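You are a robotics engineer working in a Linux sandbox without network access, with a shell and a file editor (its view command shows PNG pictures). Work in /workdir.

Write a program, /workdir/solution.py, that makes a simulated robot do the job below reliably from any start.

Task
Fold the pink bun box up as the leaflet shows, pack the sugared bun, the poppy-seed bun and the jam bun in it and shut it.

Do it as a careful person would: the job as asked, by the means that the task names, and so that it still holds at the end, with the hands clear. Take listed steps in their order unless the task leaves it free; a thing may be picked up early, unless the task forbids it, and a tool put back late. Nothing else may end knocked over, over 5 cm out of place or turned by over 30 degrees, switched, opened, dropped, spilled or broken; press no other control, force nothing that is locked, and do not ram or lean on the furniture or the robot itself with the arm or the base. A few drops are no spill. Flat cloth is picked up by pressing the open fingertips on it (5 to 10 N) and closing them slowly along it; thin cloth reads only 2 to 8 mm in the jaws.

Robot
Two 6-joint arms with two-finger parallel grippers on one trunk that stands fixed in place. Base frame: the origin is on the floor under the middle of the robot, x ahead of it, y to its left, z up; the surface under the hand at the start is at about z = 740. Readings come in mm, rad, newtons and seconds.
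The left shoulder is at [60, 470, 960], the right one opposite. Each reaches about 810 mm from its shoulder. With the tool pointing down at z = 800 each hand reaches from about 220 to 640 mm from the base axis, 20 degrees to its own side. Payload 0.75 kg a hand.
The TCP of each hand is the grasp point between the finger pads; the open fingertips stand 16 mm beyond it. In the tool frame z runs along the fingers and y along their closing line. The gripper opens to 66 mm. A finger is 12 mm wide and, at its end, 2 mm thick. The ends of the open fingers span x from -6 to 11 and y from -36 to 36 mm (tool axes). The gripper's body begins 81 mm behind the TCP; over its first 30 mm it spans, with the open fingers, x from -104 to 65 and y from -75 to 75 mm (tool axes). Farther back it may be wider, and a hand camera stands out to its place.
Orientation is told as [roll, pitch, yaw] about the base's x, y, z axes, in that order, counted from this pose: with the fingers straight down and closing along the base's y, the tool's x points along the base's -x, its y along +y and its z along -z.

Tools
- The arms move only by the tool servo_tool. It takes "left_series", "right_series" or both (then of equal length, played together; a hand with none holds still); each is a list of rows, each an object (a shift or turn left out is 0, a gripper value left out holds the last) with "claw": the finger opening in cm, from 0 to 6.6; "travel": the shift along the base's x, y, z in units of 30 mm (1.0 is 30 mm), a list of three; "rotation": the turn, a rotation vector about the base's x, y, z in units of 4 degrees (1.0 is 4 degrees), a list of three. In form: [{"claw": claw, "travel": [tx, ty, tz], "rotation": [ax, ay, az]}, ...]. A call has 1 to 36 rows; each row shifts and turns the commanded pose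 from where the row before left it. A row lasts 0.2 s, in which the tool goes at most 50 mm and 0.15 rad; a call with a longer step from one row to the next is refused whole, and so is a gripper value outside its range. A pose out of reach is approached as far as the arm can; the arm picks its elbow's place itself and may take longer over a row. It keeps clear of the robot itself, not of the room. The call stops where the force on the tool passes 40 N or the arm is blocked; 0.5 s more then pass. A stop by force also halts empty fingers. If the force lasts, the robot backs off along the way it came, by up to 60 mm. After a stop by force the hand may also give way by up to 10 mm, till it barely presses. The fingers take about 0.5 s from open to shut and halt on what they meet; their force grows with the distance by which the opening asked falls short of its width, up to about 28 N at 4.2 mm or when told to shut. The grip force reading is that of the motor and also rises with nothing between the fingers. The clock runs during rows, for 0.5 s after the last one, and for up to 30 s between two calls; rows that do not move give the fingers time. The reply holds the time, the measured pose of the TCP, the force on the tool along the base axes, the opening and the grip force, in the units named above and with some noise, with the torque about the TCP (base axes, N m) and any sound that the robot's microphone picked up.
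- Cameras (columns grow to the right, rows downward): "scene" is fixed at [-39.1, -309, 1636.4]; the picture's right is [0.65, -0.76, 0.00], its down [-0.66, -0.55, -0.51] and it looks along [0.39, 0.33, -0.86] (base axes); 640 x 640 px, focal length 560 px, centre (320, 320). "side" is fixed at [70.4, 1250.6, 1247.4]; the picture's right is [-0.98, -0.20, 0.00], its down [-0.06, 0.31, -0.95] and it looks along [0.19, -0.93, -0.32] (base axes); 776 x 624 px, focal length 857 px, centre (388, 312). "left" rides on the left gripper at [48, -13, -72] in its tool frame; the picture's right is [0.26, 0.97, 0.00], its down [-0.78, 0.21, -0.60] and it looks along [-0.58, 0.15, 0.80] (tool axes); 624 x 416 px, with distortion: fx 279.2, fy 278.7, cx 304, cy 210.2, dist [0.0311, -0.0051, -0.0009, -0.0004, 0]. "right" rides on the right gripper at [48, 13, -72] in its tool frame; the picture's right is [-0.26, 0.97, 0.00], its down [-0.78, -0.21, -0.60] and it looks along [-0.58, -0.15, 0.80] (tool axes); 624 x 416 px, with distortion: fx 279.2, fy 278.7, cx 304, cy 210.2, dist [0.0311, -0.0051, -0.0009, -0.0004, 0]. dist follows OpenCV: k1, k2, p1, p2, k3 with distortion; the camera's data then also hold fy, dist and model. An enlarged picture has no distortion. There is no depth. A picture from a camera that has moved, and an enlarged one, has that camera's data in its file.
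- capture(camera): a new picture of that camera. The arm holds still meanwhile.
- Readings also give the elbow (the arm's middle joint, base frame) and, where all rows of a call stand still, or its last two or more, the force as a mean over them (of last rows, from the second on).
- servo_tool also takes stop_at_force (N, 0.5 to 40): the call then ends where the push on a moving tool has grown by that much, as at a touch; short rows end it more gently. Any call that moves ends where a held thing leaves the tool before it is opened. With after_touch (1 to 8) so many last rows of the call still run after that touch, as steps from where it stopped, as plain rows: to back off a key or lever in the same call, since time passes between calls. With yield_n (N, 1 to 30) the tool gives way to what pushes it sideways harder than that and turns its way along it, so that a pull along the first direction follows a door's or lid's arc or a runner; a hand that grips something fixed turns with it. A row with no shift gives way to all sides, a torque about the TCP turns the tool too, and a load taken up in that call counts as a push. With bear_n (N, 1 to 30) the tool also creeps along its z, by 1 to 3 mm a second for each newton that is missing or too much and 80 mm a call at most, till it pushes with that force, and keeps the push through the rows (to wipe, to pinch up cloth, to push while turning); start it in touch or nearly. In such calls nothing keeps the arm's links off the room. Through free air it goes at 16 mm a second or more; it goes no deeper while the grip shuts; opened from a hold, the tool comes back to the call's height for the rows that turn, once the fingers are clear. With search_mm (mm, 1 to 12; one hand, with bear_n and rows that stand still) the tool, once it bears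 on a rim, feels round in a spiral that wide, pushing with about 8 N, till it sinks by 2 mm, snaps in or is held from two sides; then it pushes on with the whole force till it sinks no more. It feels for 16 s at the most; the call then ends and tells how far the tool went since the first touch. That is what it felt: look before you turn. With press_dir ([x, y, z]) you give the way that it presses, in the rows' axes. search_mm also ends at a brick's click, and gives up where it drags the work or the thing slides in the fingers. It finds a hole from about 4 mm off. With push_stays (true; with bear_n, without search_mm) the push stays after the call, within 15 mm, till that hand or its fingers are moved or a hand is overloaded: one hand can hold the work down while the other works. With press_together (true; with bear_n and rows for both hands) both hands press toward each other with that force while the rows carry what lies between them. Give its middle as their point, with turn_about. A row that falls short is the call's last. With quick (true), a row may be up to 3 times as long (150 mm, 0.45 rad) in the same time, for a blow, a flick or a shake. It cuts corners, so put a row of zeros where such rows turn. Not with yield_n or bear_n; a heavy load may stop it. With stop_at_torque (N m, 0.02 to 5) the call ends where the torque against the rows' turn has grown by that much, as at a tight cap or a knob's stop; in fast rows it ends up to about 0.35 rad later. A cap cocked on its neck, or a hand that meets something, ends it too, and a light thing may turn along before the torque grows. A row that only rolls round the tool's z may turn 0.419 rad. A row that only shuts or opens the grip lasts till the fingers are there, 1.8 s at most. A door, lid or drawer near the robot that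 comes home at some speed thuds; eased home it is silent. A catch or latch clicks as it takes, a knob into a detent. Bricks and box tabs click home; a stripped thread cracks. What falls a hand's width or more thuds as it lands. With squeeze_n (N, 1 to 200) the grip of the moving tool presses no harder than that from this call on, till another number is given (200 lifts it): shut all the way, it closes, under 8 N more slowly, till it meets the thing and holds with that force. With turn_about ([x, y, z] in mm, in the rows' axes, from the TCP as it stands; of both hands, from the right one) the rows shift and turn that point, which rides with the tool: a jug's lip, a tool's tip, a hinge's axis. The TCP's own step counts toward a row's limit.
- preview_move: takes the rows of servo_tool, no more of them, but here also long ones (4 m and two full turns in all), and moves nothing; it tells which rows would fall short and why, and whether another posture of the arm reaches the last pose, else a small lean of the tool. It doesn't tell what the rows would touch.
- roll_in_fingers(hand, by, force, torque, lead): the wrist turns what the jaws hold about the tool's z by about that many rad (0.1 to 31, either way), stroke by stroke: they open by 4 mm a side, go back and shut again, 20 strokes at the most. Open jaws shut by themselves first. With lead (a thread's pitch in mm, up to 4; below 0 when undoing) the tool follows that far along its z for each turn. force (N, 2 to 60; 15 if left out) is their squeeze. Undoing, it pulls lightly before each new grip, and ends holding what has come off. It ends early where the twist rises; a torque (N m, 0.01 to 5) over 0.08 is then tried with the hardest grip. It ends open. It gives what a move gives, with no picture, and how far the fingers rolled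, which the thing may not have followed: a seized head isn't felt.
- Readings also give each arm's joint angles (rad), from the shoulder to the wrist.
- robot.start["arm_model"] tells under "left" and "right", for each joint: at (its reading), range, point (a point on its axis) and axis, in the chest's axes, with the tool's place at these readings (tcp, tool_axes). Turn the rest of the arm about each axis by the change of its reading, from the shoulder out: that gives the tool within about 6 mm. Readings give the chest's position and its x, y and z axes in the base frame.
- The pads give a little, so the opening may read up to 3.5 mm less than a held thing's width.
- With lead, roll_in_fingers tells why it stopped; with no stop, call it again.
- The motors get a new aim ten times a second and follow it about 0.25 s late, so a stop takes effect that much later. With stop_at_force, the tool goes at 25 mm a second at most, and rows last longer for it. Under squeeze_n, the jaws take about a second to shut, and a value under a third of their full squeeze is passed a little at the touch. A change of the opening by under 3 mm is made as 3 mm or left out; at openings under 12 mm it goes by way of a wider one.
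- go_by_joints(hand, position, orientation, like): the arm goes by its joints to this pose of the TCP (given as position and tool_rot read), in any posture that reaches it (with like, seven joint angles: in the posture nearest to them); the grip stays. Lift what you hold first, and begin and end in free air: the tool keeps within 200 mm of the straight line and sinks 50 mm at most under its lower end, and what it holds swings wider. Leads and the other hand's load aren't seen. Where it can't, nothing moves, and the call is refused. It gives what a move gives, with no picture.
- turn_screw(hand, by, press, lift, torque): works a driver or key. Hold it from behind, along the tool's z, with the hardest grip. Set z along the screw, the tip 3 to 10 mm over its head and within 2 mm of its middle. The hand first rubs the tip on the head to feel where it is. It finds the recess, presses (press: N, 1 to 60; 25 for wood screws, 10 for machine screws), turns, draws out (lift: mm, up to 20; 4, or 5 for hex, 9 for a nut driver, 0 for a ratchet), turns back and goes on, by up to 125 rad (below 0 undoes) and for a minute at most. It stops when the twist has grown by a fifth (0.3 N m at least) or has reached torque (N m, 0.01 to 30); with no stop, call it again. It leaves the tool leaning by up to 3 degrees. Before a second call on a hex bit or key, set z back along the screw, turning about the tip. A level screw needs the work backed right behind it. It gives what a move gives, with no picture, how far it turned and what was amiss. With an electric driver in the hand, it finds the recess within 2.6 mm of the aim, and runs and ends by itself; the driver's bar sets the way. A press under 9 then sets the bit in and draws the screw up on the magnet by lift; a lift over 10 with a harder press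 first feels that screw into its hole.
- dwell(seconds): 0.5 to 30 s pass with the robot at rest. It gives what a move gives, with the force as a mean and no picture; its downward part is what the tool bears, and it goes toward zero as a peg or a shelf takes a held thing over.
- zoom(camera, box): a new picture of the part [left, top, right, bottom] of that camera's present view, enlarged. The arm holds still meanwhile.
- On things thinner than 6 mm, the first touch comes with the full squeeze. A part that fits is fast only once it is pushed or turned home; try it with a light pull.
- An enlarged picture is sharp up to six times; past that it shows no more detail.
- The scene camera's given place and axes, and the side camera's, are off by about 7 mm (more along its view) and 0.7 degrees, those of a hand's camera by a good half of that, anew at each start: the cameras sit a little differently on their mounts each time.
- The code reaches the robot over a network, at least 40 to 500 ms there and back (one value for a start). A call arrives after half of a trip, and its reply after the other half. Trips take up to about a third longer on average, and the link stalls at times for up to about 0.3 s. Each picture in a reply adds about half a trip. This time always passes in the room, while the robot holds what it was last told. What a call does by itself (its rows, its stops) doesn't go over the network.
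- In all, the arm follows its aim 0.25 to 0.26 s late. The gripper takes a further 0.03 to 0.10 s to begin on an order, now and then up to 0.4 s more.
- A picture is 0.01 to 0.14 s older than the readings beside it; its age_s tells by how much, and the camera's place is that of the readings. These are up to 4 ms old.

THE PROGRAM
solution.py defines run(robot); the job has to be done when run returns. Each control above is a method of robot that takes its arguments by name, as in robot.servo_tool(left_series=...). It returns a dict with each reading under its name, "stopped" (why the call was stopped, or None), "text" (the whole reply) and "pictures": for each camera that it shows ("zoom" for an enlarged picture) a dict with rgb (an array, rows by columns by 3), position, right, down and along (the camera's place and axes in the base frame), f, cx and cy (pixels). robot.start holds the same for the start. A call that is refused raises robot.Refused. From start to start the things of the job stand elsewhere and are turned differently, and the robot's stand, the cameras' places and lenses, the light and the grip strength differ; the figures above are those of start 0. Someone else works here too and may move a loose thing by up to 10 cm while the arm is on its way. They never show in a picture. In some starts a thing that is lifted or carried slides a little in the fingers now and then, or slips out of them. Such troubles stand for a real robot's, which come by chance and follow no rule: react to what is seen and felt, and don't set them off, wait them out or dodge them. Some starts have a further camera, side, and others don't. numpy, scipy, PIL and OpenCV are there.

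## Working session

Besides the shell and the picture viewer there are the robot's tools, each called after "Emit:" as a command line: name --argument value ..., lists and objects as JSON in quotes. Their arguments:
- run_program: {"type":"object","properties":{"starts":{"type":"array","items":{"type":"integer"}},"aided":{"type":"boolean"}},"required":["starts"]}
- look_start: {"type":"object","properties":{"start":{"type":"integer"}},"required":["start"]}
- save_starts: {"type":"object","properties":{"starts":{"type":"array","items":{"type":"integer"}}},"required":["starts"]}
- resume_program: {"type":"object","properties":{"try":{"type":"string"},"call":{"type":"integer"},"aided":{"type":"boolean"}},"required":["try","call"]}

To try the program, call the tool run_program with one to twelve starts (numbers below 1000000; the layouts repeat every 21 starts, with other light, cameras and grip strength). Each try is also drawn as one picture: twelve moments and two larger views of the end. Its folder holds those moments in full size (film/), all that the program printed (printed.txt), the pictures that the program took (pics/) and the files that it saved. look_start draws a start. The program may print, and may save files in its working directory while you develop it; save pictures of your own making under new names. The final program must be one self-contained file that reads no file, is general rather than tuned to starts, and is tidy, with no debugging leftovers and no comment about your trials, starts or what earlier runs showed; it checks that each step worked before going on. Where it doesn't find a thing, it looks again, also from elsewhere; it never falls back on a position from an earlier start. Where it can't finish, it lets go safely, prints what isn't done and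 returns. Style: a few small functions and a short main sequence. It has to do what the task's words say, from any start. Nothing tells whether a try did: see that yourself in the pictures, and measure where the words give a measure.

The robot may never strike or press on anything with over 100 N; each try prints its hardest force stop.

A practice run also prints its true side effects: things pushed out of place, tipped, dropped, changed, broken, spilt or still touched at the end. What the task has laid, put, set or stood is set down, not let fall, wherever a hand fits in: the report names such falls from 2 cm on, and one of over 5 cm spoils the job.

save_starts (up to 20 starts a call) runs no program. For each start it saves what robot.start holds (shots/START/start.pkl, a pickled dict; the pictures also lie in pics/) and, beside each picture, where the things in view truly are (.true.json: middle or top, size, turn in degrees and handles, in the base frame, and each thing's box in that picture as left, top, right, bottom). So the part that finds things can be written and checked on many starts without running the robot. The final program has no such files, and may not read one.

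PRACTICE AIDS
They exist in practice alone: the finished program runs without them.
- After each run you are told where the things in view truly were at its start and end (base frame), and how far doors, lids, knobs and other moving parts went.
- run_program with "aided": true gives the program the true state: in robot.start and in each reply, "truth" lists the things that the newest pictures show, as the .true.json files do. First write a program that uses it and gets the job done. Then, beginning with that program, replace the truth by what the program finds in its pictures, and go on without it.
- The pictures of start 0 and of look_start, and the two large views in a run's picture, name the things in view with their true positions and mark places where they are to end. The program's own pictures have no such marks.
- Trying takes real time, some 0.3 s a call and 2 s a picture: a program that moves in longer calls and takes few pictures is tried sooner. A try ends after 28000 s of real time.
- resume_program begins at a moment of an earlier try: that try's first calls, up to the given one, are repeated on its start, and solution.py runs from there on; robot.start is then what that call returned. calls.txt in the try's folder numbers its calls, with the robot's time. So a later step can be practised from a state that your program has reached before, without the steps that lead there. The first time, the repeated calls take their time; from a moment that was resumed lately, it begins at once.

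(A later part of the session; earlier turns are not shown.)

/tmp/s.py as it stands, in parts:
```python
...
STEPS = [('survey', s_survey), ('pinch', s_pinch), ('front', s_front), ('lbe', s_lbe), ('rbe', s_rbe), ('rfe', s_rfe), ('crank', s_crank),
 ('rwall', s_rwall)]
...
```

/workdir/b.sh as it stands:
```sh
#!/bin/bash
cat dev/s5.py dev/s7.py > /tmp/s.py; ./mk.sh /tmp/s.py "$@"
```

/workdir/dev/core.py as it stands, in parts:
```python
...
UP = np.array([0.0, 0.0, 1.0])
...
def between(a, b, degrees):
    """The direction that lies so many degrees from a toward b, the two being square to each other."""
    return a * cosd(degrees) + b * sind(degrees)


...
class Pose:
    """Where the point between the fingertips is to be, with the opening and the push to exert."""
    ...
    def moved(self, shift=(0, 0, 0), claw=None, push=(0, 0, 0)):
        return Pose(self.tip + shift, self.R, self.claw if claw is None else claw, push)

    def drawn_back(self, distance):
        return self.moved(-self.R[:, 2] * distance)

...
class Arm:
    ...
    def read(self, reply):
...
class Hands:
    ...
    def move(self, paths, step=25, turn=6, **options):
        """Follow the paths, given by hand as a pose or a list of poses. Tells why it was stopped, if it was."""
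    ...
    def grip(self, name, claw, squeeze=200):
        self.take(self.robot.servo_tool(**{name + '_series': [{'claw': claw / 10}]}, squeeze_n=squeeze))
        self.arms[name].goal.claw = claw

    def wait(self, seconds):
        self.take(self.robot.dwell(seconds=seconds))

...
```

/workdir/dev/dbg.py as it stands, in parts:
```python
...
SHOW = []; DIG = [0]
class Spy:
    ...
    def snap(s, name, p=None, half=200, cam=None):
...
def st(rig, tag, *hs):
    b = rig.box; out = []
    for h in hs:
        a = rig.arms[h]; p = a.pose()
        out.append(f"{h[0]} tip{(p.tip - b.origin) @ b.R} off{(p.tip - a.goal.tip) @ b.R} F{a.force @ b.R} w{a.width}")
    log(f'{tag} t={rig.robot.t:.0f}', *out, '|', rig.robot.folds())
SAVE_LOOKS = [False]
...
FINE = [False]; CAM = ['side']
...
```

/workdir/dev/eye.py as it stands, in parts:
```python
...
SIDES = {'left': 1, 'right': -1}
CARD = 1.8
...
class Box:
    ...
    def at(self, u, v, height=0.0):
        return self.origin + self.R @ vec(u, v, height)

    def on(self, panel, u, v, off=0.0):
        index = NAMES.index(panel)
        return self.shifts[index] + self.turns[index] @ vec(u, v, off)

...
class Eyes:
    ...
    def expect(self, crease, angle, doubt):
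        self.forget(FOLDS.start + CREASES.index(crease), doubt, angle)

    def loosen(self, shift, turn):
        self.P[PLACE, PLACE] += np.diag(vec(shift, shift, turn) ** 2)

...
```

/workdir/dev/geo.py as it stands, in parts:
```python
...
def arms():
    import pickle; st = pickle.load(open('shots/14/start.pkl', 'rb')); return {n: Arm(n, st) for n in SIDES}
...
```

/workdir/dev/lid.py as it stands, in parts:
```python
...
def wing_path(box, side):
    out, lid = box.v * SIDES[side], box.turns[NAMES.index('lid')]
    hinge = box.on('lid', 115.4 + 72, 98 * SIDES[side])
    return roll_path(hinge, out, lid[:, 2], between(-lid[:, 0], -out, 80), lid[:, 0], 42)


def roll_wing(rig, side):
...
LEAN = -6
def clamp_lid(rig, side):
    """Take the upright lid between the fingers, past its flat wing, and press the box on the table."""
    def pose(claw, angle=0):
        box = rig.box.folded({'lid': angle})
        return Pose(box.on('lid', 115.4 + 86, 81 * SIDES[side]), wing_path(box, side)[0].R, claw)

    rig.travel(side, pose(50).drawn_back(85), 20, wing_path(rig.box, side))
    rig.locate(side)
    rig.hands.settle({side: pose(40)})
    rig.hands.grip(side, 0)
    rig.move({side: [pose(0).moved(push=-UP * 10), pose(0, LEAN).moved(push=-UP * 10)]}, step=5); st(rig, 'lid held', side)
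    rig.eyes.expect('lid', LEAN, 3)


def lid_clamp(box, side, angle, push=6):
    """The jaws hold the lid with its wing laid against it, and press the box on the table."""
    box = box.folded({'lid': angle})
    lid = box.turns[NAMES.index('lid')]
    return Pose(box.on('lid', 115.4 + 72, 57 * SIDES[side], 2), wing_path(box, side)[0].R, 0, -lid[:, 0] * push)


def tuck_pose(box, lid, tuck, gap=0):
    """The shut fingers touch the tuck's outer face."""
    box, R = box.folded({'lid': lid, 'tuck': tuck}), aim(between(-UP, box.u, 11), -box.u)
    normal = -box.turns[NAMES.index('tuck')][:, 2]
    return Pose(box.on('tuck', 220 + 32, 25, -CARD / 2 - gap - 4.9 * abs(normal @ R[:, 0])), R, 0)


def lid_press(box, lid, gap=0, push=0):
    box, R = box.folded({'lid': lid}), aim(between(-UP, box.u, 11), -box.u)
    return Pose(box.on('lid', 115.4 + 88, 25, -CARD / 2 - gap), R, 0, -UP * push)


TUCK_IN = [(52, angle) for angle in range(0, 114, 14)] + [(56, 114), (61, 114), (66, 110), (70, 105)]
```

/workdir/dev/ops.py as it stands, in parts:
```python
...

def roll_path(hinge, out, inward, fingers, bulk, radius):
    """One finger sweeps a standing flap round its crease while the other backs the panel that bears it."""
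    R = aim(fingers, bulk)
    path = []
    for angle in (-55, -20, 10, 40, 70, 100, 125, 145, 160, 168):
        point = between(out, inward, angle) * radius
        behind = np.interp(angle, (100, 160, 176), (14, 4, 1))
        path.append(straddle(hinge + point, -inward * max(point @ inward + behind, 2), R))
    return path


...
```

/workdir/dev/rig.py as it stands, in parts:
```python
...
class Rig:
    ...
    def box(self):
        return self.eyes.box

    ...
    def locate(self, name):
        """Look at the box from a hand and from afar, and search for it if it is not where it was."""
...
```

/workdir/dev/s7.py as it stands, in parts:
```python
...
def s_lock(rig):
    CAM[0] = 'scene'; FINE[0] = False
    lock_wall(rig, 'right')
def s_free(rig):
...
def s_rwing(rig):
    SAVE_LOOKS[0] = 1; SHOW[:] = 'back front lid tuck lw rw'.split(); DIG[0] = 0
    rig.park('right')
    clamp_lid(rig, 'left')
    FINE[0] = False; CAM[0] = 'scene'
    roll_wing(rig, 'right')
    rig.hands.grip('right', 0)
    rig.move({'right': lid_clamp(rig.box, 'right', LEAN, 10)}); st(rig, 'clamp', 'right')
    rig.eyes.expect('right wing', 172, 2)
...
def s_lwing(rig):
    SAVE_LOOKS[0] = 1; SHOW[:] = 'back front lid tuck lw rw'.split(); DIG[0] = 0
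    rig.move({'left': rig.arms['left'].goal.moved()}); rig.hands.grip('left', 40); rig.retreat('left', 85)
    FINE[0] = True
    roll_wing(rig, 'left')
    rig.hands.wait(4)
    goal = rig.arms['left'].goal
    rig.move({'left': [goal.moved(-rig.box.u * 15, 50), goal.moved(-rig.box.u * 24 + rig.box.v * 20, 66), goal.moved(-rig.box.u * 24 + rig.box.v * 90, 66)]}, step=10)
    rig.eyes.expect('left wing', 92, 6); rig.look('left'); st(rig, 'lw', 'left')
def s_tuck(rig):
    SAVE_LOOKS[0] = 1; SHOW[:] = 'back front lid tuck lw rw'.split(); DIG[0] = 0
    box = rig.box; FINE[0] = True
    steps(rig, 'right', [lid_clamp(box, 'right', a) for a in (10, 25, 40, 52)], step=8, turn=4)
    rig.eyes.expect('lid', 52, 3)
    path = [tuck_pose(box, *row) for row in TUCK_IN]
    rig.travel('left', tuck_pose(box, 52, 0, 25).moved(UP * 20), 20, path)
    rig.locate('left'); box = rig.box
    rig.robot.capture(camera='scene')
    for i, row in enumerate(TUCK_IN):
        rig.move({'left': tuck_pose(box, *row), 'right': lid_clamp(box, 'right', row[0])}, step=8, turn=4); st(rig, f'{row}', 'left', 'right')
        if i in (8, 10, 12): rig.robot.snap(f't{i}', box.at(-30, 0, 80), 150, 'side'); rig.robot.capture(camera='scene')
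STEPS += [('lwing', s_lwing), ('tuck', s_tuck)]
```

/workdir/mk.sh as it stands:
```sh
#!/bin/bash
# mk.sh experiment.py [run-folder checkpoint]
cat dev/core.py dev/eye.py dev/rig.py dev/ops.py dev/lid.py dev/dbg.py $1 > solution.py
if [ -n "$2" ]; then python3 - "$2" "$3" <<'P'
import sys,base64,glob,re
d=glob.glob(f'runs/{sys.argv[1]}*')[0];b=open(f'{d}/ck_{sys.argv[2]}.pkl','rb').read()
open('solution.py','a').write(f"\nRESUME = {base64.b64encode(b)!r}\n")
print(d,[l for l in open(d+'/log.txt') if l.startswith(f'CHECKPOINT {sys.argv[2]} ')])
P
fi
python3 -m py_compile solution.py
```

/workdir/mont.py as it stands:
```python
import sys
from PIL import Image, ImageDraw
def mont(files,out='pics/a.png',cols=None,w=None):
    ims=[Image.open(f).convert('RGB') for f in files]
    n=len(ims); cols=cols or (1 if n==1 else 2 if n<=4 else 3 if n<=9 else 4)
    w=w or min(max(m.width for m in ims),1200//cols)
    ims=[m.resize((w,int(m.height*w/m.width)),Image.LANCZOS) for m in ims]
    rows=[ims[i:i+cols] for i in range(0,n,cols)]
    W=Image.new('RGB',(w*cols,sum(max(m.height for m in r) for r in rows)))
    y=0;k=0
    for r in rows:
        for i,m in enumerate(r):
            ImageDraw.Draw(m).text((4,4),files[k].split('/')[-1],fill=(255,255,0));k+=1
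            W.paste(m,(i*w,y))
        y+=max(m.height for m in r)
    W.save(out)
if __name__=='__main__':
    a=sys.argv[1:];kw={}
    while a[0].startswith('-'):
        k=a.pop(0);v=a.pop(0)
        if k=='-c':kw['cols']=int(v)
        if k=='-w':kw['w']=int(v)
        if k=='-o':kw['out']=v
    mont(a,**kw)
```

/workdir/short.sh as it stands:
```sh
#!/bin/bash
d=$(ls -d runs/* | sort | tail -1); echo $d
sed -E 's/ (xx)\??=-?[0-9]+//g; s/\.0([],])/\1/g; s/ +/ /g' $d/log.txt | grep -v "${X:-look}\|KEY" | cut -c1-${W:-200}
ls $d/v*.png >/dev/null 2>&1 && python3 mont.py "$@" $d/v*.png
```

```bash
cd /workdir && X="zzz" W=220 ./short.sh
```

```text
runs/079_start10
== rwing
 look left True 84 / 106 [349.4 58.8 -0.3] front=91 back=89 lbe=90 lfe=90 lo=90 lt=90 li=90 rbe=90 rfe=90 ro=89 rt=95 ri=89
lid held t=934 l tip[ 67.6 80.8 147.4] off[ 1.4 -0.2 -0.6] F[ 2.4 -0.9 8. ] w1.0 | [348, 52, 743] 0 t2 front=91 back=90 lid=-5
 look right True 50 / 52 [350.3 57.6 -0.3] front=91 back=89 lid=-7 lbe=90 lfe=90 lo=90 lt=90 li=90 rbe=90 rfe=90 ro=89 rt=95 ri=89
path t=958 r tip[ 60.2 -55. 133.7] off[-1.4 1.9 -0.9] F[-1.7 -0.6 0.1] w11.4 | [348, 53, 742] -1 t1 front?=91 back=89 lid=-6 rw=171
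clamp t=961 r tip[ 59.6 -55.3 133.7] off[-2.2 1.7 -0.8] F[0.3 1.4 8.3] w7.2 | [348, 53, 742] 0 t1 front?=91 back=89 lid=-6 rw=172
CHEAT place [348. 53. 0.] [350.3 57.6 -0.3]
TRUE [348, 53, 742] 0 t1 front=91 back=89 lid=-6 rw=172
CHECKPOINT rwing 563
== lwing
 look left True 37 / 48 [349.5 53.9 -0.8] front=91 back=89 lid=-6 lbe=90 lfe=90 lo=90 lt=90 li=90 rw=172 rbe=90 rfe=90 ro=89 rt=95 ri=89
 0 t=986 l tip[ 78.5 135.9 132.7] off[-1. -1.5 0.6] F[ 1.7 -0.9 -0.7] w2.0 | [348, 53, 742] -1 t1 front=90 back=89 lid=-6 rw=172
 1 t=988 l tip[ 68.6 139.1 135.4] off[ 1. -0.2 1.6] F[ 3.7 -1.7 -1. ] w20.8 | [348, 53, 742] -1 t1 front=90 back=89 lid=-6 lw=13 rw=172
 2 t=989 l tip[ 59.7 133.7 136.6] off[1.9 3.5 1.6] F[ 3.2 0.7 -1.1] w40.4 | [348, 53, 742] -1 t1 front=90 back=89 lid=-6 lw=37 rw=172
 3 t=990 l tip[ 53.3 114.7 137.3] off[1.7 2.3 1.5] F[ 1. 1.2 -1.2] w52.8 | [348, 53, 741] -1 t1 front=90 back=89 lid=-6 lw=68 rw=172
 4 t=992 l tip[ 52.3 93.5 136.6] off[1.6 2.8 0.6] F[-0.1 1.7 -0.8] w55.8 | [348, 53, 741] -1 t1 front=90 back=89 lid=-6 lw=100 rw=172
 5 t=994 l tip[ 52.9 75.8 136.3] off[0.8 1.8 0.5] F[-0.2 0.9 1.1] w44.6 | [348, 53, 742] -1 t1 front=90 back=89 lid=-6 lw=128 rw=172
 6 t=995 l tip[ 55. 67.2 134.5] off[-0.5 3.6 -0.8] F[-1.9 1.3 -0.3] w30.4 | [348, 53, 742] -1 t1 front=90 back=89 lid=-6 lw=146 rw=172
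 7 t=996 l tip[ 57.6 60.9 135. ] off[-1.5 2.4 0.1] F[-1.5 0.5 0.5] w18.6 | [348, 53, 742] -1 t1 front=90 back=89 lid=-6 lw=161 rw=172
 8 t=998 l tip[ 60.3 57.6 134.9] off[-0.9 0.7 0.3] F[-1.9 1.7 -1. ] w11.6 | [348, 53, 742] -1 t1 front=90 back=89 lid=-6 lw=170 rw=172
 look left True 70 / 94 [349.2 52.8 -0.8] front=91 back=89 lid=-6 lw=91 lbe=90 lfe=90 lo=90 lt=90 li=90 rw=172 rbe=90 rfe=90 ro=89 rt=95 ri=89
lw t=1006 l tip[ 35.7 149. 135.3] off[-1.7 1. 0.7] F[ 0.5 -0.3 -2.2] w65.6 | [348, 53, 742] -1 t1 front=90 back=89 lid=-6 lw=100 rw=172
CHEAT left wing 99.7 91
CHEAT left top 85.9 90
CHEAT right inner 85.0 89
TRUE [348, 53, 742] -1 t1 front?=90 back=89 lid=-6 lw=100 rw=172
CHECKPOINT lwing 592
== tuck
 0 t=1011 r tip[ 42. -56.5 132.7] off[ 0.4 0.5 -0.9] F[0.5 2.5 4.5] w7.0 | [353, 48, 741] -3 t0 front?=90 back=90 lid=8 lw=100 rw=172
 1 t=1012 r tip[ 27.8 -59.1 127. ] off[ 4.1 -2.1 -0.8] F[-3.5 -0.3 5.2] w7.0 | [358, 46, 741] -4 t0 front?=90 back=91 lid=22 lw=100 rw=172
 2 t=1014 r tip[ 19.5 -61.6 116.4] off[11.5 -4.6 -1.2] F[1. 2.7 2.1] w7.0 | [367, 42, 741] -6 t0 front=90 back=91 lid=37 lw=100 rw=172
 3 t=1016 r tip[ 12.8 -64.1 105.5] off[15.2 -7.1 -1.2] F[ 1.6 4.2 -0.2] w7.0 | [371, 39, 741] -6 t0 front=90 back=91 lid=49 lw=100 rw=172
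 look left False 1 / 70 [349.2 52.8 -0.8] front=91 back=89 lid=52 lw=100 lbe=90 lfe=90 lo=90 lt=86 li=90 rw=172 rbe=90 rfe=90 ro=89 rt=95 ri=85
 look scene False 24 / 178 [349.2 52.8 -0.8] front=91 back=89 lid=52 lw=100 lbe=90 lfe=90 lo=90 lt=86 li=90 rw=172 rbe=90 rfe=90 ro=89 rt=95 ri=85
(52, 0) t=1033 l tip[-51. 23.8 154.4] off[-1.8 -1.2 2.4] F[-1.1 1.2 -0.3] w0.0 r tip[ 14.4 -66. 104.1] off[17.4 -9. -2.2] F[0.3 0.7 0.4] w7.0 | [394, 19, 741] -12 t0 front=90 back=91 lid=50 tuck=11 lw=100 rw=172
(52, 14) t=1034 l tip[-53.2 23.8 150. ] off[ 1.5 -1.2 4.8] F[ 1.3 -0.8 3.1] w0.0 r tip[ 14.4 -66.2 103.7] off[17.4 -9.2 -2.7] F[-0.7 -1.7 -0.5] w7.0 | [394, 19, 741] -12 t0 front=90 back=91 lid=51 tuck=15 lw=100 rw=172
(52, 28) t=1036 l tip[-56.2 24.3 142.2] off[ 1.8 -0.7 5.2] F[ 1.7 -0.8 1.7] w0.0 r tip[ 14.2 -66.1 103.5] off[17.2 -9.1 -2.8] F[-1. -1.5 0.3] w7.0 | [394, 19, 741] -12 t0 front=90 back=91 lid=51 tuck=23 lw=100 rw=172
(52, 42) t=1037 l tip[-58.7 25.2 131.1] off[0.5 0.2 3. ] F[1. 1.3 0.9] w0.0 r tip[ 14.1 -66. 103.3] off[17.1 -9. -3. ] F[ 0. -0.1 0.6] w7.0 | [394, 19, 741] -12 t0 front=90 back=91 lid=51 tuck=34 lw=100 rw=172
(52, 56) t=1039 l tip[-58.2 24.3 123.9] off[-0.1 -0.7 3.6] F[ 2.6 -2.3 1. ] w0.0 r tip[ 14.6 -66.1 103.3] off[17.6 -9.1 -3. ] F[ 0.2 0.5 -0.2] w7.0 | [394, 19, 741] -12 t0 front=90 back=91 lid=51 tuck=41 lw=100 rw=172
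(52, 70) t=1040 l tip[-57.9 23.5 117.1] off[-2. -1.5 3.2] F[-3.4 1.3 0.7] w0.0 r tip[ 14.3 -66.3 103.3] off[17.3 -9.3 -3. ] F[-0.3 1.6 0.7] w7.0 | [394, 19, 741] -12 t0 front=90 back=91 lid=51 tuck=48 lw=100 rw=172
(52, 84) t=1041 l tip[-54.6 22.9 112.5] off[-2.3 -2.1 4.3] F[-1.2 1.4 2.4] w0.0 r tip[ 15.8 -66.9 103.5] off[18.8 -9.9 -2.8] F[1.4 0.2 0.3] w7.0 | [396, 18, 741] -12 t0 front=90 back=91 lid=51 tuck=53 lw=100 rw=172
(52, 98) t=1042 l tip[-52.6 22.9 106.2] off[-5.2 -2.1 3. ] F[-3. 2.2 0.9] w0.0 r tip[ 16. -66.9 103.5] off[19. -9.9 -2.8] F[ 1.4 -0.8 0. ] w7.0 | [396, 18, 741] -12 t0 front=90 back=91 lid=51 tuck=61 lw=100 rw=172
(52, 112) t=1044 l tip[-47.3 22.7 100.7] off[-5.9 -2.3 1.5] F[-2.3 1.5 0.7] w0.0 r tip[ 17.7 -67.2 103.6] off[ 20.7 -10.2 -2.8] F[-1.3 -0.9 1.3] w7.0 | [398, 18, 741] -13 t0 front=90 back=91 lid=51 tuck=68 lw=100 rw=172
(56, 114) t=1046 l tip[-46.4 22.8 94. ] off[-3.5 -2.2 1.9] F[-0.6 -0.9 0.7] w0.0 r tip[ 17.9 -67.1 99.8] off[ 23.8 -10.1 -2.5] F[1.8 1.3 1.3] w7.0 | [401, 17, 741] -13 t0 front=90 back=91 lid=55 tuck=66 lw=100 rw=172
(61, 114) t=1047 l tip[-48.6 23.4 86.9] off[-3.4 -1.6 3.4] F[0.5 0.2 0.1] w0.0 r tip[ 15.4 -67.4 94.7] off[ 24.5 -10.4 -2.1] F[ 2. 0.9 -0.4] w7.0 | [401, 16, 741] -14 t0 front=90 back=91 lid=59 tuck=62 lw=100 rw=172
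(66, 110) t=1050 l tip[-50.2 24.7 76.9] off[-1.4 -0.3 1.7] F[ 0.4 -0.3 0. ] w0.0 r tip[ 14.2 -67.6 90.8] off[ 26. -10.6 -0.4] F[0.7 0.7 1.2] w7.0 | [402, 16, 741] -14 t0 front=90 back=91 lid=63 tuck=62 lw=100 rw=172
(70, 105) t=1051 l tip[-52.8 24.5 72.8] off[-0.6 -0.5 4.2] F[ 1. -0.6 1.3] w0.0 r tip[ 10.7 -65.8 93.3] off[24.4 -8.8 6.9] F[-1.9 -2.8 8.4] w7.2 | [402, 17, 744] -13 t3 front=90 back=91 lid=62 tuck=68 lw=100 rw=172
CHEAT lid 62.3 52
CHEAT tuck 67.4 0
CHEAT place [402. 17. -13.] [369.8 38.6 -6.3]
TRUE [402, 17, 744] -13 t3 front=90 back=91 lid=62 tuck=67 lw=100 rw=172
CHECKPOINT tuck 632
```

```bash
cd /workdir && python3 - <<'E'
s=open('dev/lid.py').read()
s=s.replace("def lid_clamp(box, side, angle, push=6):","def lid_clamp(box, side, angle, push=0):")
s=s.replace("""    return Pose(box.on('tuck', 220 + 32, 25, -CARD / 2 - gap - 4.9 * abs(normal @ R[:, 0])), R, 0)""","""    return Pose(box.on('tuck', 220 + 38, 0, -CARD / 2 - gap - 4.9 * abs(normal @ R[:, 0])), R, 0, -normal * tuck / 70)""")
s=s.replace("115.4 + 88, 25,","115.4 + 88, 0,")
s=s.replace("[(56, 114), (61, 114), (66, 110), (70, 105)]","[(56, 114), (60, 114), (64, 112)]")
open('dev/lid.py','w').write(s)
s=open('dev/s7.py').read()
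s=s.replace("[lid_clamp(box, 'right', a) for a in (10, 25, 40, 52)]","[lid_clamp(box, 'right', a) for a in (LEAN, 10, 25, 40, 52)]")
s=s.replace("""        rig.move({'left': tuck_pose(box, *row), 'right': lid_clamp(box, 'right', row[0])}, step=8, turn=4)""","""        pose = tuck_pose(box, *row)
        rig.move({'left': pose, 'right': lid_clamp(box, 'right', row[0]).moved(push=-pose.push)}, step=8, turn=4)""")
s=s.replace("if i in (8, 10, 12)","if i in (8, 11)")
open('dev/s7.py','w').write(s)
E
./b.sh 079 lwing
```

```text
runs/079_start10 ['CHECKPOINT lwing 592\n']
```

Emit:
resume_program --try "079_start10" --call 592 --aided true

```text
start 10: the program ran to its end; ended at 1054 s after 38 calls; force stops 0; side effects: bb box lid is still touched; bb box flap is still touched; bb box right dust is still touched; picture: runs/080_start10/film.png
truly, at the start (base frame, mm): pink bun box middle [320.0, 189.0, 741.0], turned -112.0 degrees; sugared bun middle [425.0, -267.0, 762.0], turned -126.0 degrees; pink bun box inside top [324.0, 188.0, 742.0], turned -112.0 degrees; poppy-seed bun middle [357.0, -216.0, 762.0], turned -57.0 degrees; jam bun middle [289.0, -165.0, 762.0], turned 14.0 degrees; bun platter middle [357.0, -216.0, 745.0], turned 54.0 degrees; pink bun box right inner wall middle [244.0, 1.0, 741.0], turned to 0.0 degrees (shut 90.0, open 0.0); pink bun box right outer wall middle [269.0, 62.0, 741.0], turned to -0.0 degrees (shut 90.0, open 0.0); pink bun box right front ear middle [196.0, 102.0, 741.0], turned to -0.0 degrees (shut 90.0, open 0.0); pink bun box right wall top middle [256.0, 31.0, 741.0], turned to 0.0 degrees (shut 90.0, open 0.0); pink bun box right back ear middle [349.0, 40.0, 741.0], turned to 0.0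 degrees (shut 90.0, open 0.0); pink bun box front wall middle [242.0, 221.0, 741.0], turned to 0.0 degrees (shut 90.0, open 0.0); pink bun box right lid wing middle [432.0, 14.0, 741.0], turned to 0.0 degrees (shut 90.0, open 0.0); pink bun box back wall middle [399.0, 157.0, 741.0], turned to -0.0 degrees (shut 90.0, open 0.0); pink bun box lid middle [476.0, 126.0, 741.0], turned to -0.0 degrees (shut 90.0, open 0.0); pink bun box left front ear middle [291.0, 338.0, 741.0], turned to -0.0 degrees (shut 90.0, open 0.0)
truly, at the end (base frame, mm): pink bun box middle [363.0, 39.0, 741.0], turned -98.0 degrees; poppy-seed bun middle [383.0, 39.0, 754.0], turned -67.0 degrees; jam bun middle [353.0, -15.0, 754.0], turned 6.0 degrees; pink bun box tuck flap middle [315.0, 46.0, 824.0], turned to 101.1 degrees (shut 90.0, open 0.0); pink bun box right lid wing middle [356.0, -35.0, 825.0], turned to 172.0 degrees (shut 90.0, open 0.0); pink bun box right wall top middle [349.0, -64.0, 803.0], turned to 94.1 degrees (shut 90.0, open 0.0); pink bun box front wall middle [310.0, 46.0, 772.0], turned to 90.6 degrees (shut 90.0, open 0.0); pink bun box lid middle [368.0, 38.0, 828.0], turned to 61.2 degrees (shut 90.0, open 0.0); pink bun box right outer wall middle [349.0, -66.0, 772.0], turned to 89.6 degrees (shut 90.0, open 0.0); pink bun box right back ear middle [378.0, -68.0, 770.0], turned to 89.5 degrees (shut 90.0, open 0.0); pink bun box left lid wing middle [370.0, 133.0, 808.0], turned to 99.6 degrees (shut 90.0, open 0.0); pink bun box back wall middle [415.0, 32.0, 773.0], turned to 91.2 degrees (shut 90.0, open 0.0); pink bun box left front ear middle [348.0, 146.0, 770.0], turned to 89.5 degrees (shut 90.0, open 0.0); pink bun box left wall top middle [377.0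, 142.0, 804.0], turned to 85.7 degrees (shut 90.0, open 0.0); pink bun box left inner wall middle [377.0, 139.0, 773.0], turned to 93.6 degrees (shut 90.0, open 0.0); pink bun box left outer wall middle [377.0, 144.0, 772.0], turned to 89.6 degrees (shut 90.0, open 0.0)
truly, parts that move: pink bun box right inner wall turns from 90 (shut) to 0 (open) degrees: 0 at the start, 0 to 85.2 on the way, 85.2 at the end; pink bun box right outer wall turns from 90 (shut) to 0 (open) degrees: -0 at the start, -0 to 89.6 on the way, 89.6 at the end; pink bun box right front ear turns from 90 (shut) to 0 (open) degrees: -0 at the start, -0 to 89.5 on the way, 89.5 at the end; pink bun box right wall top turns from 90 (shut) to 0 (open) degrees: 0 at the start, 0 to 94.9 on the way, 94.1 at the end; pink bun box right back ear turns from 90 (shut) to 0 (open) degrees: 0 at the start, 0 to 89.6 on the way, 89.5 at the end; pink bun box front wall turns from 90 (shut) to 0 (open) degrees: 0 at the start, 0 to 90.7 on the way, 90.6 at the end; pink bun box right lid wing turns from 90 (shut) to 0 (open) degrees: 0 at the start, 0 to 172 on the way, 172 at the end; pink bun box back wall turns from 90 (shut) to 0 (open) degrees: -0 at the start, -0 to 91.2 on the way, 91.2 at the end
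```

```bash
cd /workdir && X="zzz" W=220 ./short.sh
```

```text
runs/080_start10
== tuck
 0 t=1010 r tip[ 61.2 -56.6 134.1] off[-0.5 0.4 -0.4] F[ 1.6 1.6 -0.2] w7.0 | [351, 48, 742] -2 t1 front?=90 back=89 lid=-6 lw=100 rw=172
 1 t=1012 r tip[ 42.5 -56.7 133. ] off[ 0.9 0.3 -0.6] F[1. 0.4 0.4] w7.0 | [354, 48, 741] -3 t0 front?=90 back=90 lid=8 lw=100 rw=172
 2 t=1014 r tip[ 25.7 -56.3 128.8] off[1.9 0.7 1. ] F[1.2 0.7 0.7] w7.0 | [356, 48, 742] -3 t1 front?=90 back=91 lid=21 lw=100 rw=172
 3 t=1016 r tip[ 10.6 -57.5 117.3] off[ 2.6 -0.5 -0.3] F[ 0.7 0.4 -0.3] w7.0 | [356, 47, 742] -3 t1 front=90 back=91 lid=37 lw=100 rw=172
 4 t=1017 r tip[ -1.1 -56.8 107.2] off[1.4 0.2 0.6] F[0.1 0.5 1.4] w7.0 | [355, 48, 743] -3 t1 front=90 back=91 lid=49 lw=100 rw=172
 look left False 30 / 58 [349.2 52.8 -0.8] front=91 back=89 lid=52 lw=100 lbe=90 lfe=90 lo=90 lt=86 li=90 rw=172 rbe=90 rfe=90 ro=89 rt=95 ri=85
 look scene False 112 / 189 [349.2 52.8 -0.8] front=91 back=89 lid=52 lw=100 lbe=90 lfe=90 lo=90 lt=86 li=90 rw=172 rbe=90 rfe=90 ro=89 rt=95 ri=85
(52, 0) t=1035 l tip[-52.5 1.5 156.5] off[1. 1.5 0.5] F[-1.3 5.2 0.2] w0.0 r tip[ -3.8 -56.5 107.2] off[-1. 0.5 0.7] F[-0.9 -1.8 1.1] w7.0 | [355, 42, 742] -4 t1 front=90 back=91 lid=48 tuck=4 lw=100 rw=172
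(52, 14) t=1036 l tip[-56.2 0.1 148.7] off[3.6 0.1 0.8] F[ 0.7 -1.7 1.1] w0.0 r tip[ -4.1 -56.6 104.6] off[-1.3 0.4 -1.9] F[-1.1 -1. 0.1] w7.0 | [354, 42, 741] -4 t0 front=90 back=91 lid=50 tuck=11 lw=100 rw=172
(52, 28) t=1038 l tip[-59.7 0.1 141.2] off[4. 0.1 2.8] F[ 3.1 -2.6 3.3] w0.0 r tip[ -4.2 -56.5 104.9] off[-1.4 0.5 -1.6] F[ 1.6 -0.4 0.2] w7.0 | [354, 42, 741] -4 t0 front=90 back=91 lid=50 tuck=22 lw=100 rw=172
(52, 42) t=1039 l tip[-61.9 -0. 130.2] off[ 3. -0. 2.2] F[ 0.8 -1.8 1.7] w0.0 r tip[ -4.4 -56.7 104.8] off[-1.6 0.3 -1.7] F[0.3 0.1 0.7] w7.0 | [354, 42, 741] -4 t0 front=90 back=91 lid=50 tuck=38 lw=100 rw=172
(52, 56) t=1040 l tip[-61.4 0.1 121.4] off[2.2 0.1 2.7] F[0.7 1.6 1.7] w0.0 r tip[ -4.6 -56.4 104.9] off[-1.8 0.6 -1.6] F[-0.1 -1. 0.3] w7.0 | [354, 42, 741] -4 t0 front=90 back=91 lid=50 tuck=51 lw=100 rw=172
(52, 70) t=1042 l tip[-58.6 0.1 113.9] off[2.2 0.1 2.8] F[ 1.1 -1.5 2.4] w0.0 r tip[ -4.5 -56.5 104.8] off[-1.7 0.5 -1.7] F[-0.1 -0.2 -0.1] w7.0 | [354, 42, 741] -4 t0 front=90 back=91 lid=50 tuck=66 lw=100 rw=172
(52, 84) t=1043 l tip[-54.3 -0.4 107.3] off[ 2.1 -0.4 3.2] F[-0.5 -0.7 2.4] w0.0 r tip[ -3.8 -57. 104.6] off[-1. 0. -1.8] F[ 1.7 -0.6 -0.5] w7.0 | [354, 41, 741] -4 t0 front=90 back=91 lid=50 tuck=81 lw=100 rw=172
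(52, 98) t=1045 l tip[-50.1 -0.3 99.7] off[ 0.3 -0.3 1.5] F[-1.8 2.4 0.6] w0.0 r tip[ -2.8 -56.9 105.4] off[-0. 0.1 -1.1] F[ 1.1 1.2 -0.3] w7.0 | [356, 41, 741] -4 t1 front=90 back=91 lid=50 tuck=95 lw=100 rw=172
(52, 112) t=1046 l tip[-44.4 1.7 93.1] off[-1.5 1.7 -0.6] F[-3.4 1.3 -0.2] w0.0 r tip[ 0.1 -58.3 105.6] off[ 2.9 -1.3 -0.9] F[ 1.9 -1.8 -0.1] w7.0 | [360, 39, 741] -7 t0 front=90 back=91 lid=49 tuck=101 lw=100 rw=172
(56, 114) t=1049 l tip[-42.5 -1.6 89.3] off[ 1.4 -1.6 2.9] F[-1.5 -4.1 1.3] w0.0 r tip[ -0.8 -57.9 102.7] off[ 4.9 -0.9 0.4] F[3.4 0.4 0.8] w7.0 | [363, 39, 742] -7 t1 front=90 back=91 lid=53 tuck=102 lw=100 rw=172
(60, 114) t=1050 l tip[-44.5 1.5 79.2] off[ 0.9 1.5 -0.3] F[-2.2 0.5 -0.6] w0.0 r tip[ -3.6 -57.8 97. ] off[ 4.7 -0.8 -1. ] F[ 1.8 -0.1 0.4] w7.0 | [362, 39, 741] -7 t0 front=90 back=91 lid=58 tuck=103 lw=100 rw=172
(64, 112) t=1051 l tip[-45.2 1.3 72.9] off[2.4 1.3 0.2] F[-0.7 -0. 0.2] w0.0 r tip[ -5.4 -57.7 92.8] off[ 5.2 -0.7 -0.8] F[4.4 0.3 0.1] w7.0 | [363, 39, 741] -8 t0 front=91 back=91 lid=61 tuck=101 lw=100 rw=172
CHEAT lid 61.2 52
CHEAT tuck 101.1 0
CHEAT place [363. 39. -8.] [351.5 47.8 -2.6]
TRUE [363, 39, 741] -8 t0 front=91 back=91 lid=61 tuck=101 lw=100 rw=172
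CHECKPOINT tuck 630
```

View /workdir/pics/a.png

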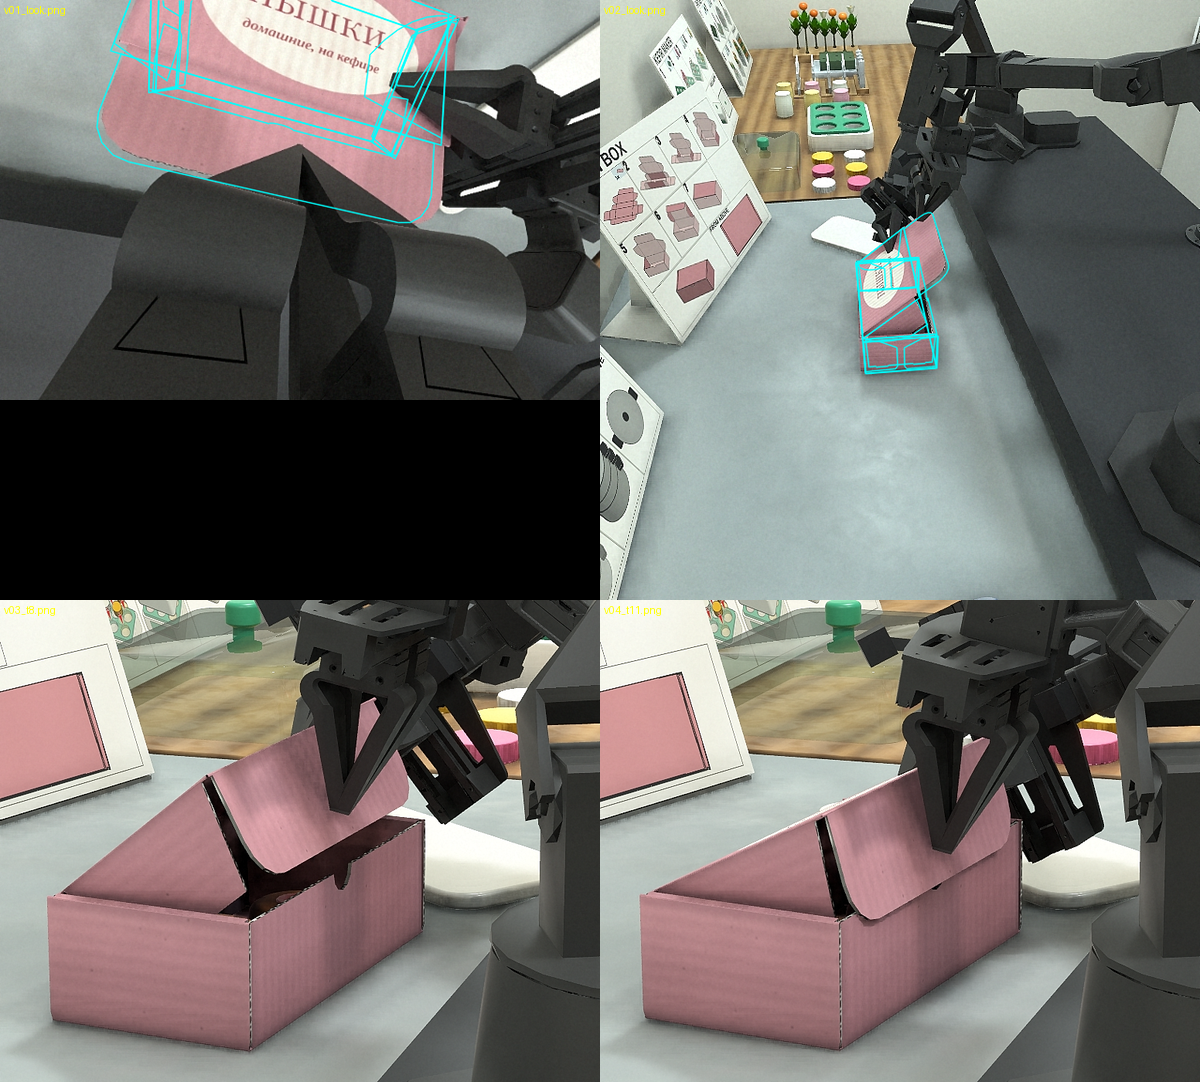

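```bash
cd /workdir && python3 - <<'E'
s=open('dev/ops.py').read()
s=s.replace("def roll_path(hinge, out, inward, fingers, bulk, radius):","def roll_path(hinge, out, inward, fingers, bulk, radius):")
s=s.replace("point = between(out, inward, angle) * radius\n","point = between(out, inward, angle) * np.interp(angle, (100, 160), (radius, 29))\n")
open('dev/ops.py','w').write(s)
s=open('dev/lid.py').read()
s=s.replace("115.4 + 72, 57 * SIDES[side], 2)","115.4 + 70, 70 * SIDES[side], 2)").replace("hinge = box.on('lid', 115.4 + 72,","hinge = box.on('lid', 115.4 + 70,")
s=s.replace("[pose(0).moved(push=-UP * 10), pose(0, LEAN).moved(push=-UP * 10)]","[pose(0, LEAN), pose(0, LEAN).moved(push=-UP * 6)]")
s=s.replace("220 + 38, 0,","220 + 38, -10,").replace("-normal * tuck / 70","-normal * tuck / 50")
s=s.replace("[(56, 114), (60, 114), (64, 112)]","[(52, 118), (56, 118), (60, 118), (64, 116), (68, 112)]")
open('dev/lid.py','w').write(s)
s=open('dev/s7.py').read()
s=s.replace("lid_clamp(rig.box, 'right', LEAN, 10)","lid_clamp(rig.box, 'right', LEAN, 6)")
s=s.replace("FINE[0] = False; CAM[0] = 'scene'\n    roll_wing","FINE[0] = True; CAM[0] = 'scene'\n    roll_wing")
s=s.replace("    FINE[0] = True\n    roll_wing(rig, 'left')","    FINE[0] = False\n    roll_wing(rig, 'left')")
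s=s.replace("box = rig.box; FINE[0] = True","box = rig.box; FINE[0] = False")
s=s.replace("rig.eyes.expect('lid', 52, 3)","rig.eyes.expect('lid', 51, 3); rig.eyes.expect('back', 91, 1); rig.eyes.loosen(6, 3)")
s=s.replace("if i in (8, 11)","if i in (9, 13)").replace("st(rig, f'{row}', 'left', 'right')","i > 5 and st(rig, f'{row}', 'left', 'right')")
open('dev/s7.py','w').write(s)
E
./b.sh 077 buns
```

```text
runs/077_start10 ['CHECKPOINT buns 529\n']
```

Emit:
resume_program --try "077_start10" --call 529 --aided true

```text
start 10: the program ran to its end; ended at 1053 s after 97 calls; force stops 0; side effects: bb box lid is still touched; bb box flap is still touched; bb box right dust is still touched; picture: runs/081_start10/film.png
truly, at the start (base frame, mm): pink bun box middle [320.0, 189.0, 741.0], turned -112.0 degrees; sugared bun middle [425.0, -267.0, 762.0], turned -126.0 degrees; pink bun box inside top [324.0, 188.0, 742.0], turned -112.0 degrees; poppy-seed bun middle [357.0, -216.0, 762.0], turned -57.0 degrees; jam bun middle [289.0, -165.0, 762.0], turned 14.0 degrees; bun platter middle [357.0, -216.0, 745.0], turned 54.0 degrees; pink bun box right inner wall middle [244.0, 1.0, 741.0], turned to 0.0 degrees (shut 90.0, open 0.0); pink bun box right outer wall middle [269.0, 62.0, 741.0], turned to -0.0 degrees (shut 90.0, open 0.0); pink bun box right front ear middle [196.0, 102.0, 741.0], turned to -0.0 degrees (shut 90.0, open 0.0); pink bun box right wall top middle [256.0, 31.0, 741.0], turned to 0.0 degrees (shut 90.0, open 0.0); pink bun box right back ear middle [349.0, 40.0, 741.0], turned to 0.0 degrees (shut 90.0, open 0.0); pink bun box front wall middle [242.0, 221.0, 741.0], turned to 0.0 degrees (shut 90.0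, open 0.0); pink bun box right lid wing middle [432.0, 14.0, 741.0], turned to 0.0 degrees (shut 90.0, open 0.0); pink bun box back wall middle [399.0, 157.0, 741.0], turned to -0.0 degrees (shut 90.0, open 0.0); pink bun box lid middle [476.0, 126.0, 741.0], turned to -0.0 degrees (shut 90.0, open 0.0); pink bun box left front ear middle [291.0, 338.0, 741.0], turned to -0.0 degrees (shut 90.0, open 0.0)
truly, at the end (base frame, mm): pink bun box middle [361.0, 40.0, 741.0], turned -97.0 degrees; pink bun box tuck flap middle [316.0, 45.0, 813.0], turned to 110.5 degrees (shut 90.0, open 0.0); pink bun box right lid wing middle [353.0, -34.0, 820.0], turned to 172.0 degrees (shut 90.0, open 0.0); pink bun box right wall top middle [348.0, -63.0, 803.0], turned to 94.2 degrees (shut 90.0, open 0.0); pink bun box front wall middle [309.0, 46.0, 772.0], turned to 90.4 degrees (shut 90.0, open 0.0); pink bun box right inner wall middle [349.0, -60.0, 772.0], turned to 85.1 degrees (shut 90.0, open 0.0); pink bun box lid middle [365.0, 39.0, 822.0], turned to 67.3 degrees (shut 90.0, open 0.0); pink bun box right outer wall middle [348.0, -66.0, 772.0], turned to 89.6 degrees (shut 90.0, open 0.0); pink bun box left lid wing middle [367.0, 135.0, 801.0], turned to 96.0 degrees (shut 90.0, open 0.0); pink bun box back wall middle [414.0, 33.0, 772.0], turned to 91.2 degrees (shut 90.0, open 0.0); pink bun box left wall top middle [374.0, 143.0, 803.0], turned to 85.7 degrees (shut 90.0, open 0.0); pink bun box left outer wall middle [375.0, 145.0, 772.0], turned to 89.6 degrees (shut 90.0, open 0.0); bun platter middle [357.0, -216.0, 745.0], turned 53.0 degrees; bun box leaflet middle [698.0, -169.0, 883.0], turned -107.0 degrees
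truly, parts that move: pink bun box right inner wall turns from 90 (shut) to 0 (open) degrees: 0 at the start, 0 to 85.1 on the way, 85.1 at the end; pink bun box right outer wall turns from 90 (shut) to 0 (open) degrees: -0 at the start, -0 to 89.6 on the way, 89.6 at the end; pink bun box right front ear turns from 90 (shut) to 0 (open) degrees: -0 at the start, -0 to 89.5 on the way, 89.5 at the end; pink bun box right wall top turns from 90 (shut) to 0 (open) degrees: 0 at the start, 0 to 94.9 on the way, 94.2 at the end; pink bun box right back ear turns from 90 (shut) to 0 (open) degrees: 0 at the start, 0 to 89.6 on the way, 89.5 at the end; pink bun box front wall turns from 90 (shut) to 0 (open) degrees: 0 at the start, 0 to 90.7 on the way, 90.4 at the end; pink bun box right lid wing turns from 90 (shut) to 0 (open) degrees: 0 at the start, 0 to 172 on the way, 172 at the end; pink bun box back wall turns from 90 (shut) to 0 (open) degrees: -0 at the start, -0 to 91.2 on the way, 91.2 at the end
```

```bash
cd /workdir && X="zzz" W=220 ./short.sh
```

```text
runs/081_start10
== rwing
 look left True 84 / 106 [349.4 58.8 -0.3] front=91 back=89 lbe=90 lfe=90 lo=90 lt=90 li=90 rbe=90 rfe=90 ro=89 rt=95 ri=89
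lid held t=934 l tip[ 67.2 80.5 148.7] off[ 1. -0.5 0.7] F[ 0.7 -0.5 5.8] w1.0 | [348, 52, 742] -1 t1 front=91 back=89 lid=-5
 look right True 51 / 54 [350. 57.2 -0.4] front=91 back=89 lid=-6 lbe=90 lfe=90 lo=90 lt=90 li=90 rbe=90 rfe=90 ro=89 rt=95 ri=89
 0 t=956 r tip[ 78.3 -137. 129.1] off[-1. 0.5 -1. ] F[-1.6 -0.8 -0.6] w2.2 | [348, 52, 742] -1 t1 front=91 back=89 lid=-5
 1 t=957 r tip[ 70.3 -141.3 131.3] off[ 2.9 -2. -0.4] F[ 1.5 -0.6 -1.7] w21.6 | [348, 52, 742] -1 t1 front=91 back=89 lid=-5 rw=9
 2 t=959 r tip[ 63.8 -134.8 133. ] off[ 6.2 -4.7 -0.1] F[ 2.4 -0.8 -1.3] w41.2 | [348, 52, 742] -1 t1 front=91 back=89 lid=-5 rw=23
 3 t=960 r tip[ 56.3 -114.9 134.5] off[ 4.9 -2.6 0.6] F[ 0.3 -1.8 -0.8] w53.8 | [348, 52, 742] -1 t1 front=91 back=89 lid=-5 rw=65
 4 t=962 r tip[ 55.4 -93.7 134.2] off[ 4.9 -3. 0.2] F[ 0.8 -1.2 -1.2] w53.8 | [348, 52, 742] -1 t1 front=91 back=89 lid=-5 rw=108
 5 t=963 r tip[ 56.5 -77.2 133.2] off[ 2.4 -0.2 -0.3] F[1.4 0.1 0.1] w40.0 | [348, 52, 742] -1 t1 front=91 back=89 lid=-5 rw=137
 6 t=965 r tip[ 58.8 -71.6 132.4] off[ 0.7 -0.1 -0.6] F[-0.5 -1.2 -0.6] w25.2 | [348, 52, 742] -1 t1 front=91 back=89 lid=-4 rw=153
 7 t=966 r tip[ 60. -69.1 132.6] off[-1.2 1.6 0. ] F[-2.1 -1.5 0.2] w14.2 | [348, 52, 742] -1 t1 front=91 back=89 lid=-4 rw=162
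 8 t=967 r tip[ 62.4 -68.1 132. ] off[ 0.1 1.6 -0.4] F[-0.4 0.3 -0.6] w8.6 | [348, 52, 742] -1 t1 front=91 back=89 lid=-4 rw=171
clamp t=970 r tip[ 60.2 -68.7 132.3] off[-1.5 1.3 -0.2] F[1.4 1.4 3.5] w5.4 | [348, 52, 742] -1 t1 front=91 back=89 lid=-5 rw=172
CHEAT place [348. 52. -1.] [350. 57.2 -0.4]
TRUE [348, 52, 742] -1 t1 front=91 back=89 lid=-5 rw=172
CHECKPOINT rwing 572
== lwing
 look left True 41 / 52 [349.6 52.8 -1.3] front=91 back=89 lid=-6 lbe=90 lfe=90 lo=90 lt=90 li=90 rw=172 rbe=90 rfe=90 ro=89 rt=95 ri=89
path t=1000 l tip[ 61.4 70. 131.9] off[-0.8 0.4 -0.5] F[-0.2 0.7 -2.1] w9.2 | [348, 52, 742] -1 t1 front=90 back=89 lid=-5 lw=167 rw=172
 look left True 74 / 105 [350.1 53.2 -1.3] front=91 back=89 lid=-6 lw=92 lbe=90 lfe=90 lo=90 lt=90 li=90 rw=172 rbe=90 rfe=90 ro=89 rt=95 ri=89
lw t=1009 l tip[ 36.2 158.8 133.7] off[-1.3 -0.4 1.3] F[-0.3 -0.5 -2.6] w66.0 | [348, 52, 742] -1 t1 front=90 back=89 lid=-5 lw=96 rw=172
CHEAT left wing 96.1 92
CHEAT left top 85.9 90
CHEAT right inner 85.0 89
TRUE [349, 52, 742] -2 t2 front?=90 back=89 lid=-5 lw=96 rw=172
CHECKPOINT lwing 594
== tuck
path t=1015 r tip[ -0. -70.2 107.3] off[ 0.7 -0.2 1.8] F[-0.4 0.8 0.7] w5.2 | [355, 49, 744] -3 t1 front=90 back=91 lid=48 lw=96 rw=172
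 look left True 51 / 55 [353.1 48.1 -2.3] front=91 back=91 lid=48 lw=96 lbe=90 lfe=90 lo=90 lt=86 li=90 rw=172 rbe=90 rfe=90 ro=89 rt=95 ri=85
(52, 84) t=1040 l tip[-56.6 -10.2 104.5] off[ 2.5 -0.2 3.2] F[-1.2 2. 1.9] w0.0 r tip[ -4.5 -71. 102.3] off[-0.5 -1. -1.4] F[ 1. 0. -0.6] w5.4 | [355, 41, 741] -4 t0 front=90 back=91 lid=52 tuck=80 lw=96 rw=172
(52, 98) t=1041 l tip[-51.4 -10.6 97.7] off[ 1.6 -0.6 2.2] F[-1.4 -0.2 -0.3] w0.0 r tip[ -2.6 -69.7 104.8] off[1.4 0.3 1.1] F[ 1.2 0.1 -0.3] w5.2 | [358, 42, 742] -5 t1 front=90 back=91 lid=50 tuck=95 lw=96 rw=172
(52, 112) t=1043 l tip[-46.4 -10.9 91.8] off[-1. -0.9 0.7] F[-3.2 0.6 0. ] w0.0 r tip[ -4.2 -70.6 103.2] off[-0.2 -0.6 -0.6] F[ 0.8 -1.5 0.3] w5.2 | [357, 41, 741] -6 t0 front=90 back=91 lid=51 tuck=106 lw=96 rw=172
(52, 118) t=1044 l tip[-40. -9.4 90.7] off[1.9 0.6 0.9] F[-1.8 0.9 -0.2] w0.0 r tip[ -2.8 -70.7 103.2] off[ 1.2 -0.7 -0.5] F[ 2.6 -1.2 -0.4] w5.2 | [359, 40, 741] -6 t0 front=90 back=91 lid=51 tuck=113 lw=96 rw=172
(56, 118) t=1046 l tip[-40.7 -7.3 83.1] off[3. 2.7 0. ] F[-1.9 -0.8 -1. ] w0.0 r tip[ -5.3 -72.1 99.1] off[ 1.4 -2.1 -0.5] F[ 2.5 -0.3 0. ] w5.2 | [359, 39, 741] -6 t0 front=90 back=91 lid=55 tuck=114 lw=96 rw=172
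(60, 118) t=1048 l tip[-41.6 -6.3 76.6] off[3.3 3.7 0.3] F[-3.1 3. 0. ] w0.0 r tip[ -7. -70.9 96.3] off[ 2.1 -0.9 0.9] F[ 0.9 -0.9 1.4] w5.2 | [361, 40, 742] -7 t1 front=90 back=91 lid=59 tuck=114 lw=96 rw=172
(64, 116) t=1049 l tip[-41.7 -6. 70.5] off[5.2 4. 1. ] F[-4.8 5.8 -0.6] w0.0 r tip[ -8.3 -71.5 90.2] off[ 2.9 -1.5 -0.8] F[ 1.7 -2.3 0.1] w5.2 | [361, 39, 741] -7 t0 front=90 back=91 lid=64 tuck=113 lw=96 rw=172
(68, 112) t=1050 l tip[-43.4 -9.2 64.1] off[6.5 0.8 1.2] F[-0.6 -3.6 -0.3] w0.0 r tip[ -9.9 -70.9 86.1] off[ 3.2 -0.9 -0.3] F[ 2.6 -1.6 0.4] w5.2 | [361, 40, 741] -7 t0 front=90 back=91 lid=67 tuck=110 lw=96 rw=172
CHEAT lid 67.3 48
CHEAT tuck 110.5 0
CHEAT place [361. 40. -7.] [353.1 48.1 -2.3]
TRUE [361, 40, 741] -7 t0 front=90 back=91 lid=67 tuck=110 lw=96 rw=172
CHECKPOINT tuck 626
```

```bash
cd /workdir && python3 - <<'E'
s=open('dev/lid.py').read()
s=s.replace("115.4 + 86, 81 * SIDES[side]","115.4 + 92, 84 * SIDES[side]")
open('dev/lid.py','w').write(s)
s=open('dev/s7.py').read()
s+='''
def s_shut(rig):
    SAVE_LOOKS[0] = 2; SHOW[:] = 'back front lid tuck lw rw'.split(); DIG[0] = 1
    box = rig.box; goal = rig.arms['left'].goal
    rig.move({'left': [goal.moved(-box.u * 15), goal.moved(-box.u * 25 + UP * 60), lid_press(box, 68, 50)], 'right': rig.arms['right'].goal.moved()}, step=12)
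    rig.eyes.expect('lid', 67, 3); rig.eyes.expect('tuck', 105, 5); rig.eyes.loosen(8, 4)
    rig.locate('left'); box = rig.box; st(rig, 'off', 'left', 'right')
    rig.move({'left': lid_press(box, box.angles['lid'], 1)}, step=8); st(rig, 'on', 'left', 'right')
    rig.hands.grip('right', 12); st(rig, 'open', 'left', 'right')
    rig.robot.capture(camera='scene')
    goal = rig.arms['right'].goal
    for far in (15, 30, 45, 90):
        rig.move({'right': goal.drawn_back(far)}, step=8); st(rig, 'back', 'left', 'right')
    for a, push in ((72, 0), (78, 1), (84, 2), (89, 3), (90, 5), (90, 8)):
        rig.move({'left': lid_press(box, a, 0, push)}, step=4); st(rig, f'{a}', 'left')
    rig.hands.wait(10); st(rig, 'held', 'left')
    rig.move({'left': [lid_press(box, 90, 5), lid_press(box, 90, 80)]}, step=10); st(rig, 'off', 'left')
    rig.hands.wait(10); st(rig, 'off', 'left')
    rig.robot.snap('shut', box.at(0, 0, 60), 150, 'side')
STEPS += [('shut', s_shut)]
'''
open('dev/s7.py','w').write(s)
E
./b.sh 081 tuck
```

```text
runs/081_start10 ['CHECKPOINT tuck 626\n']
```

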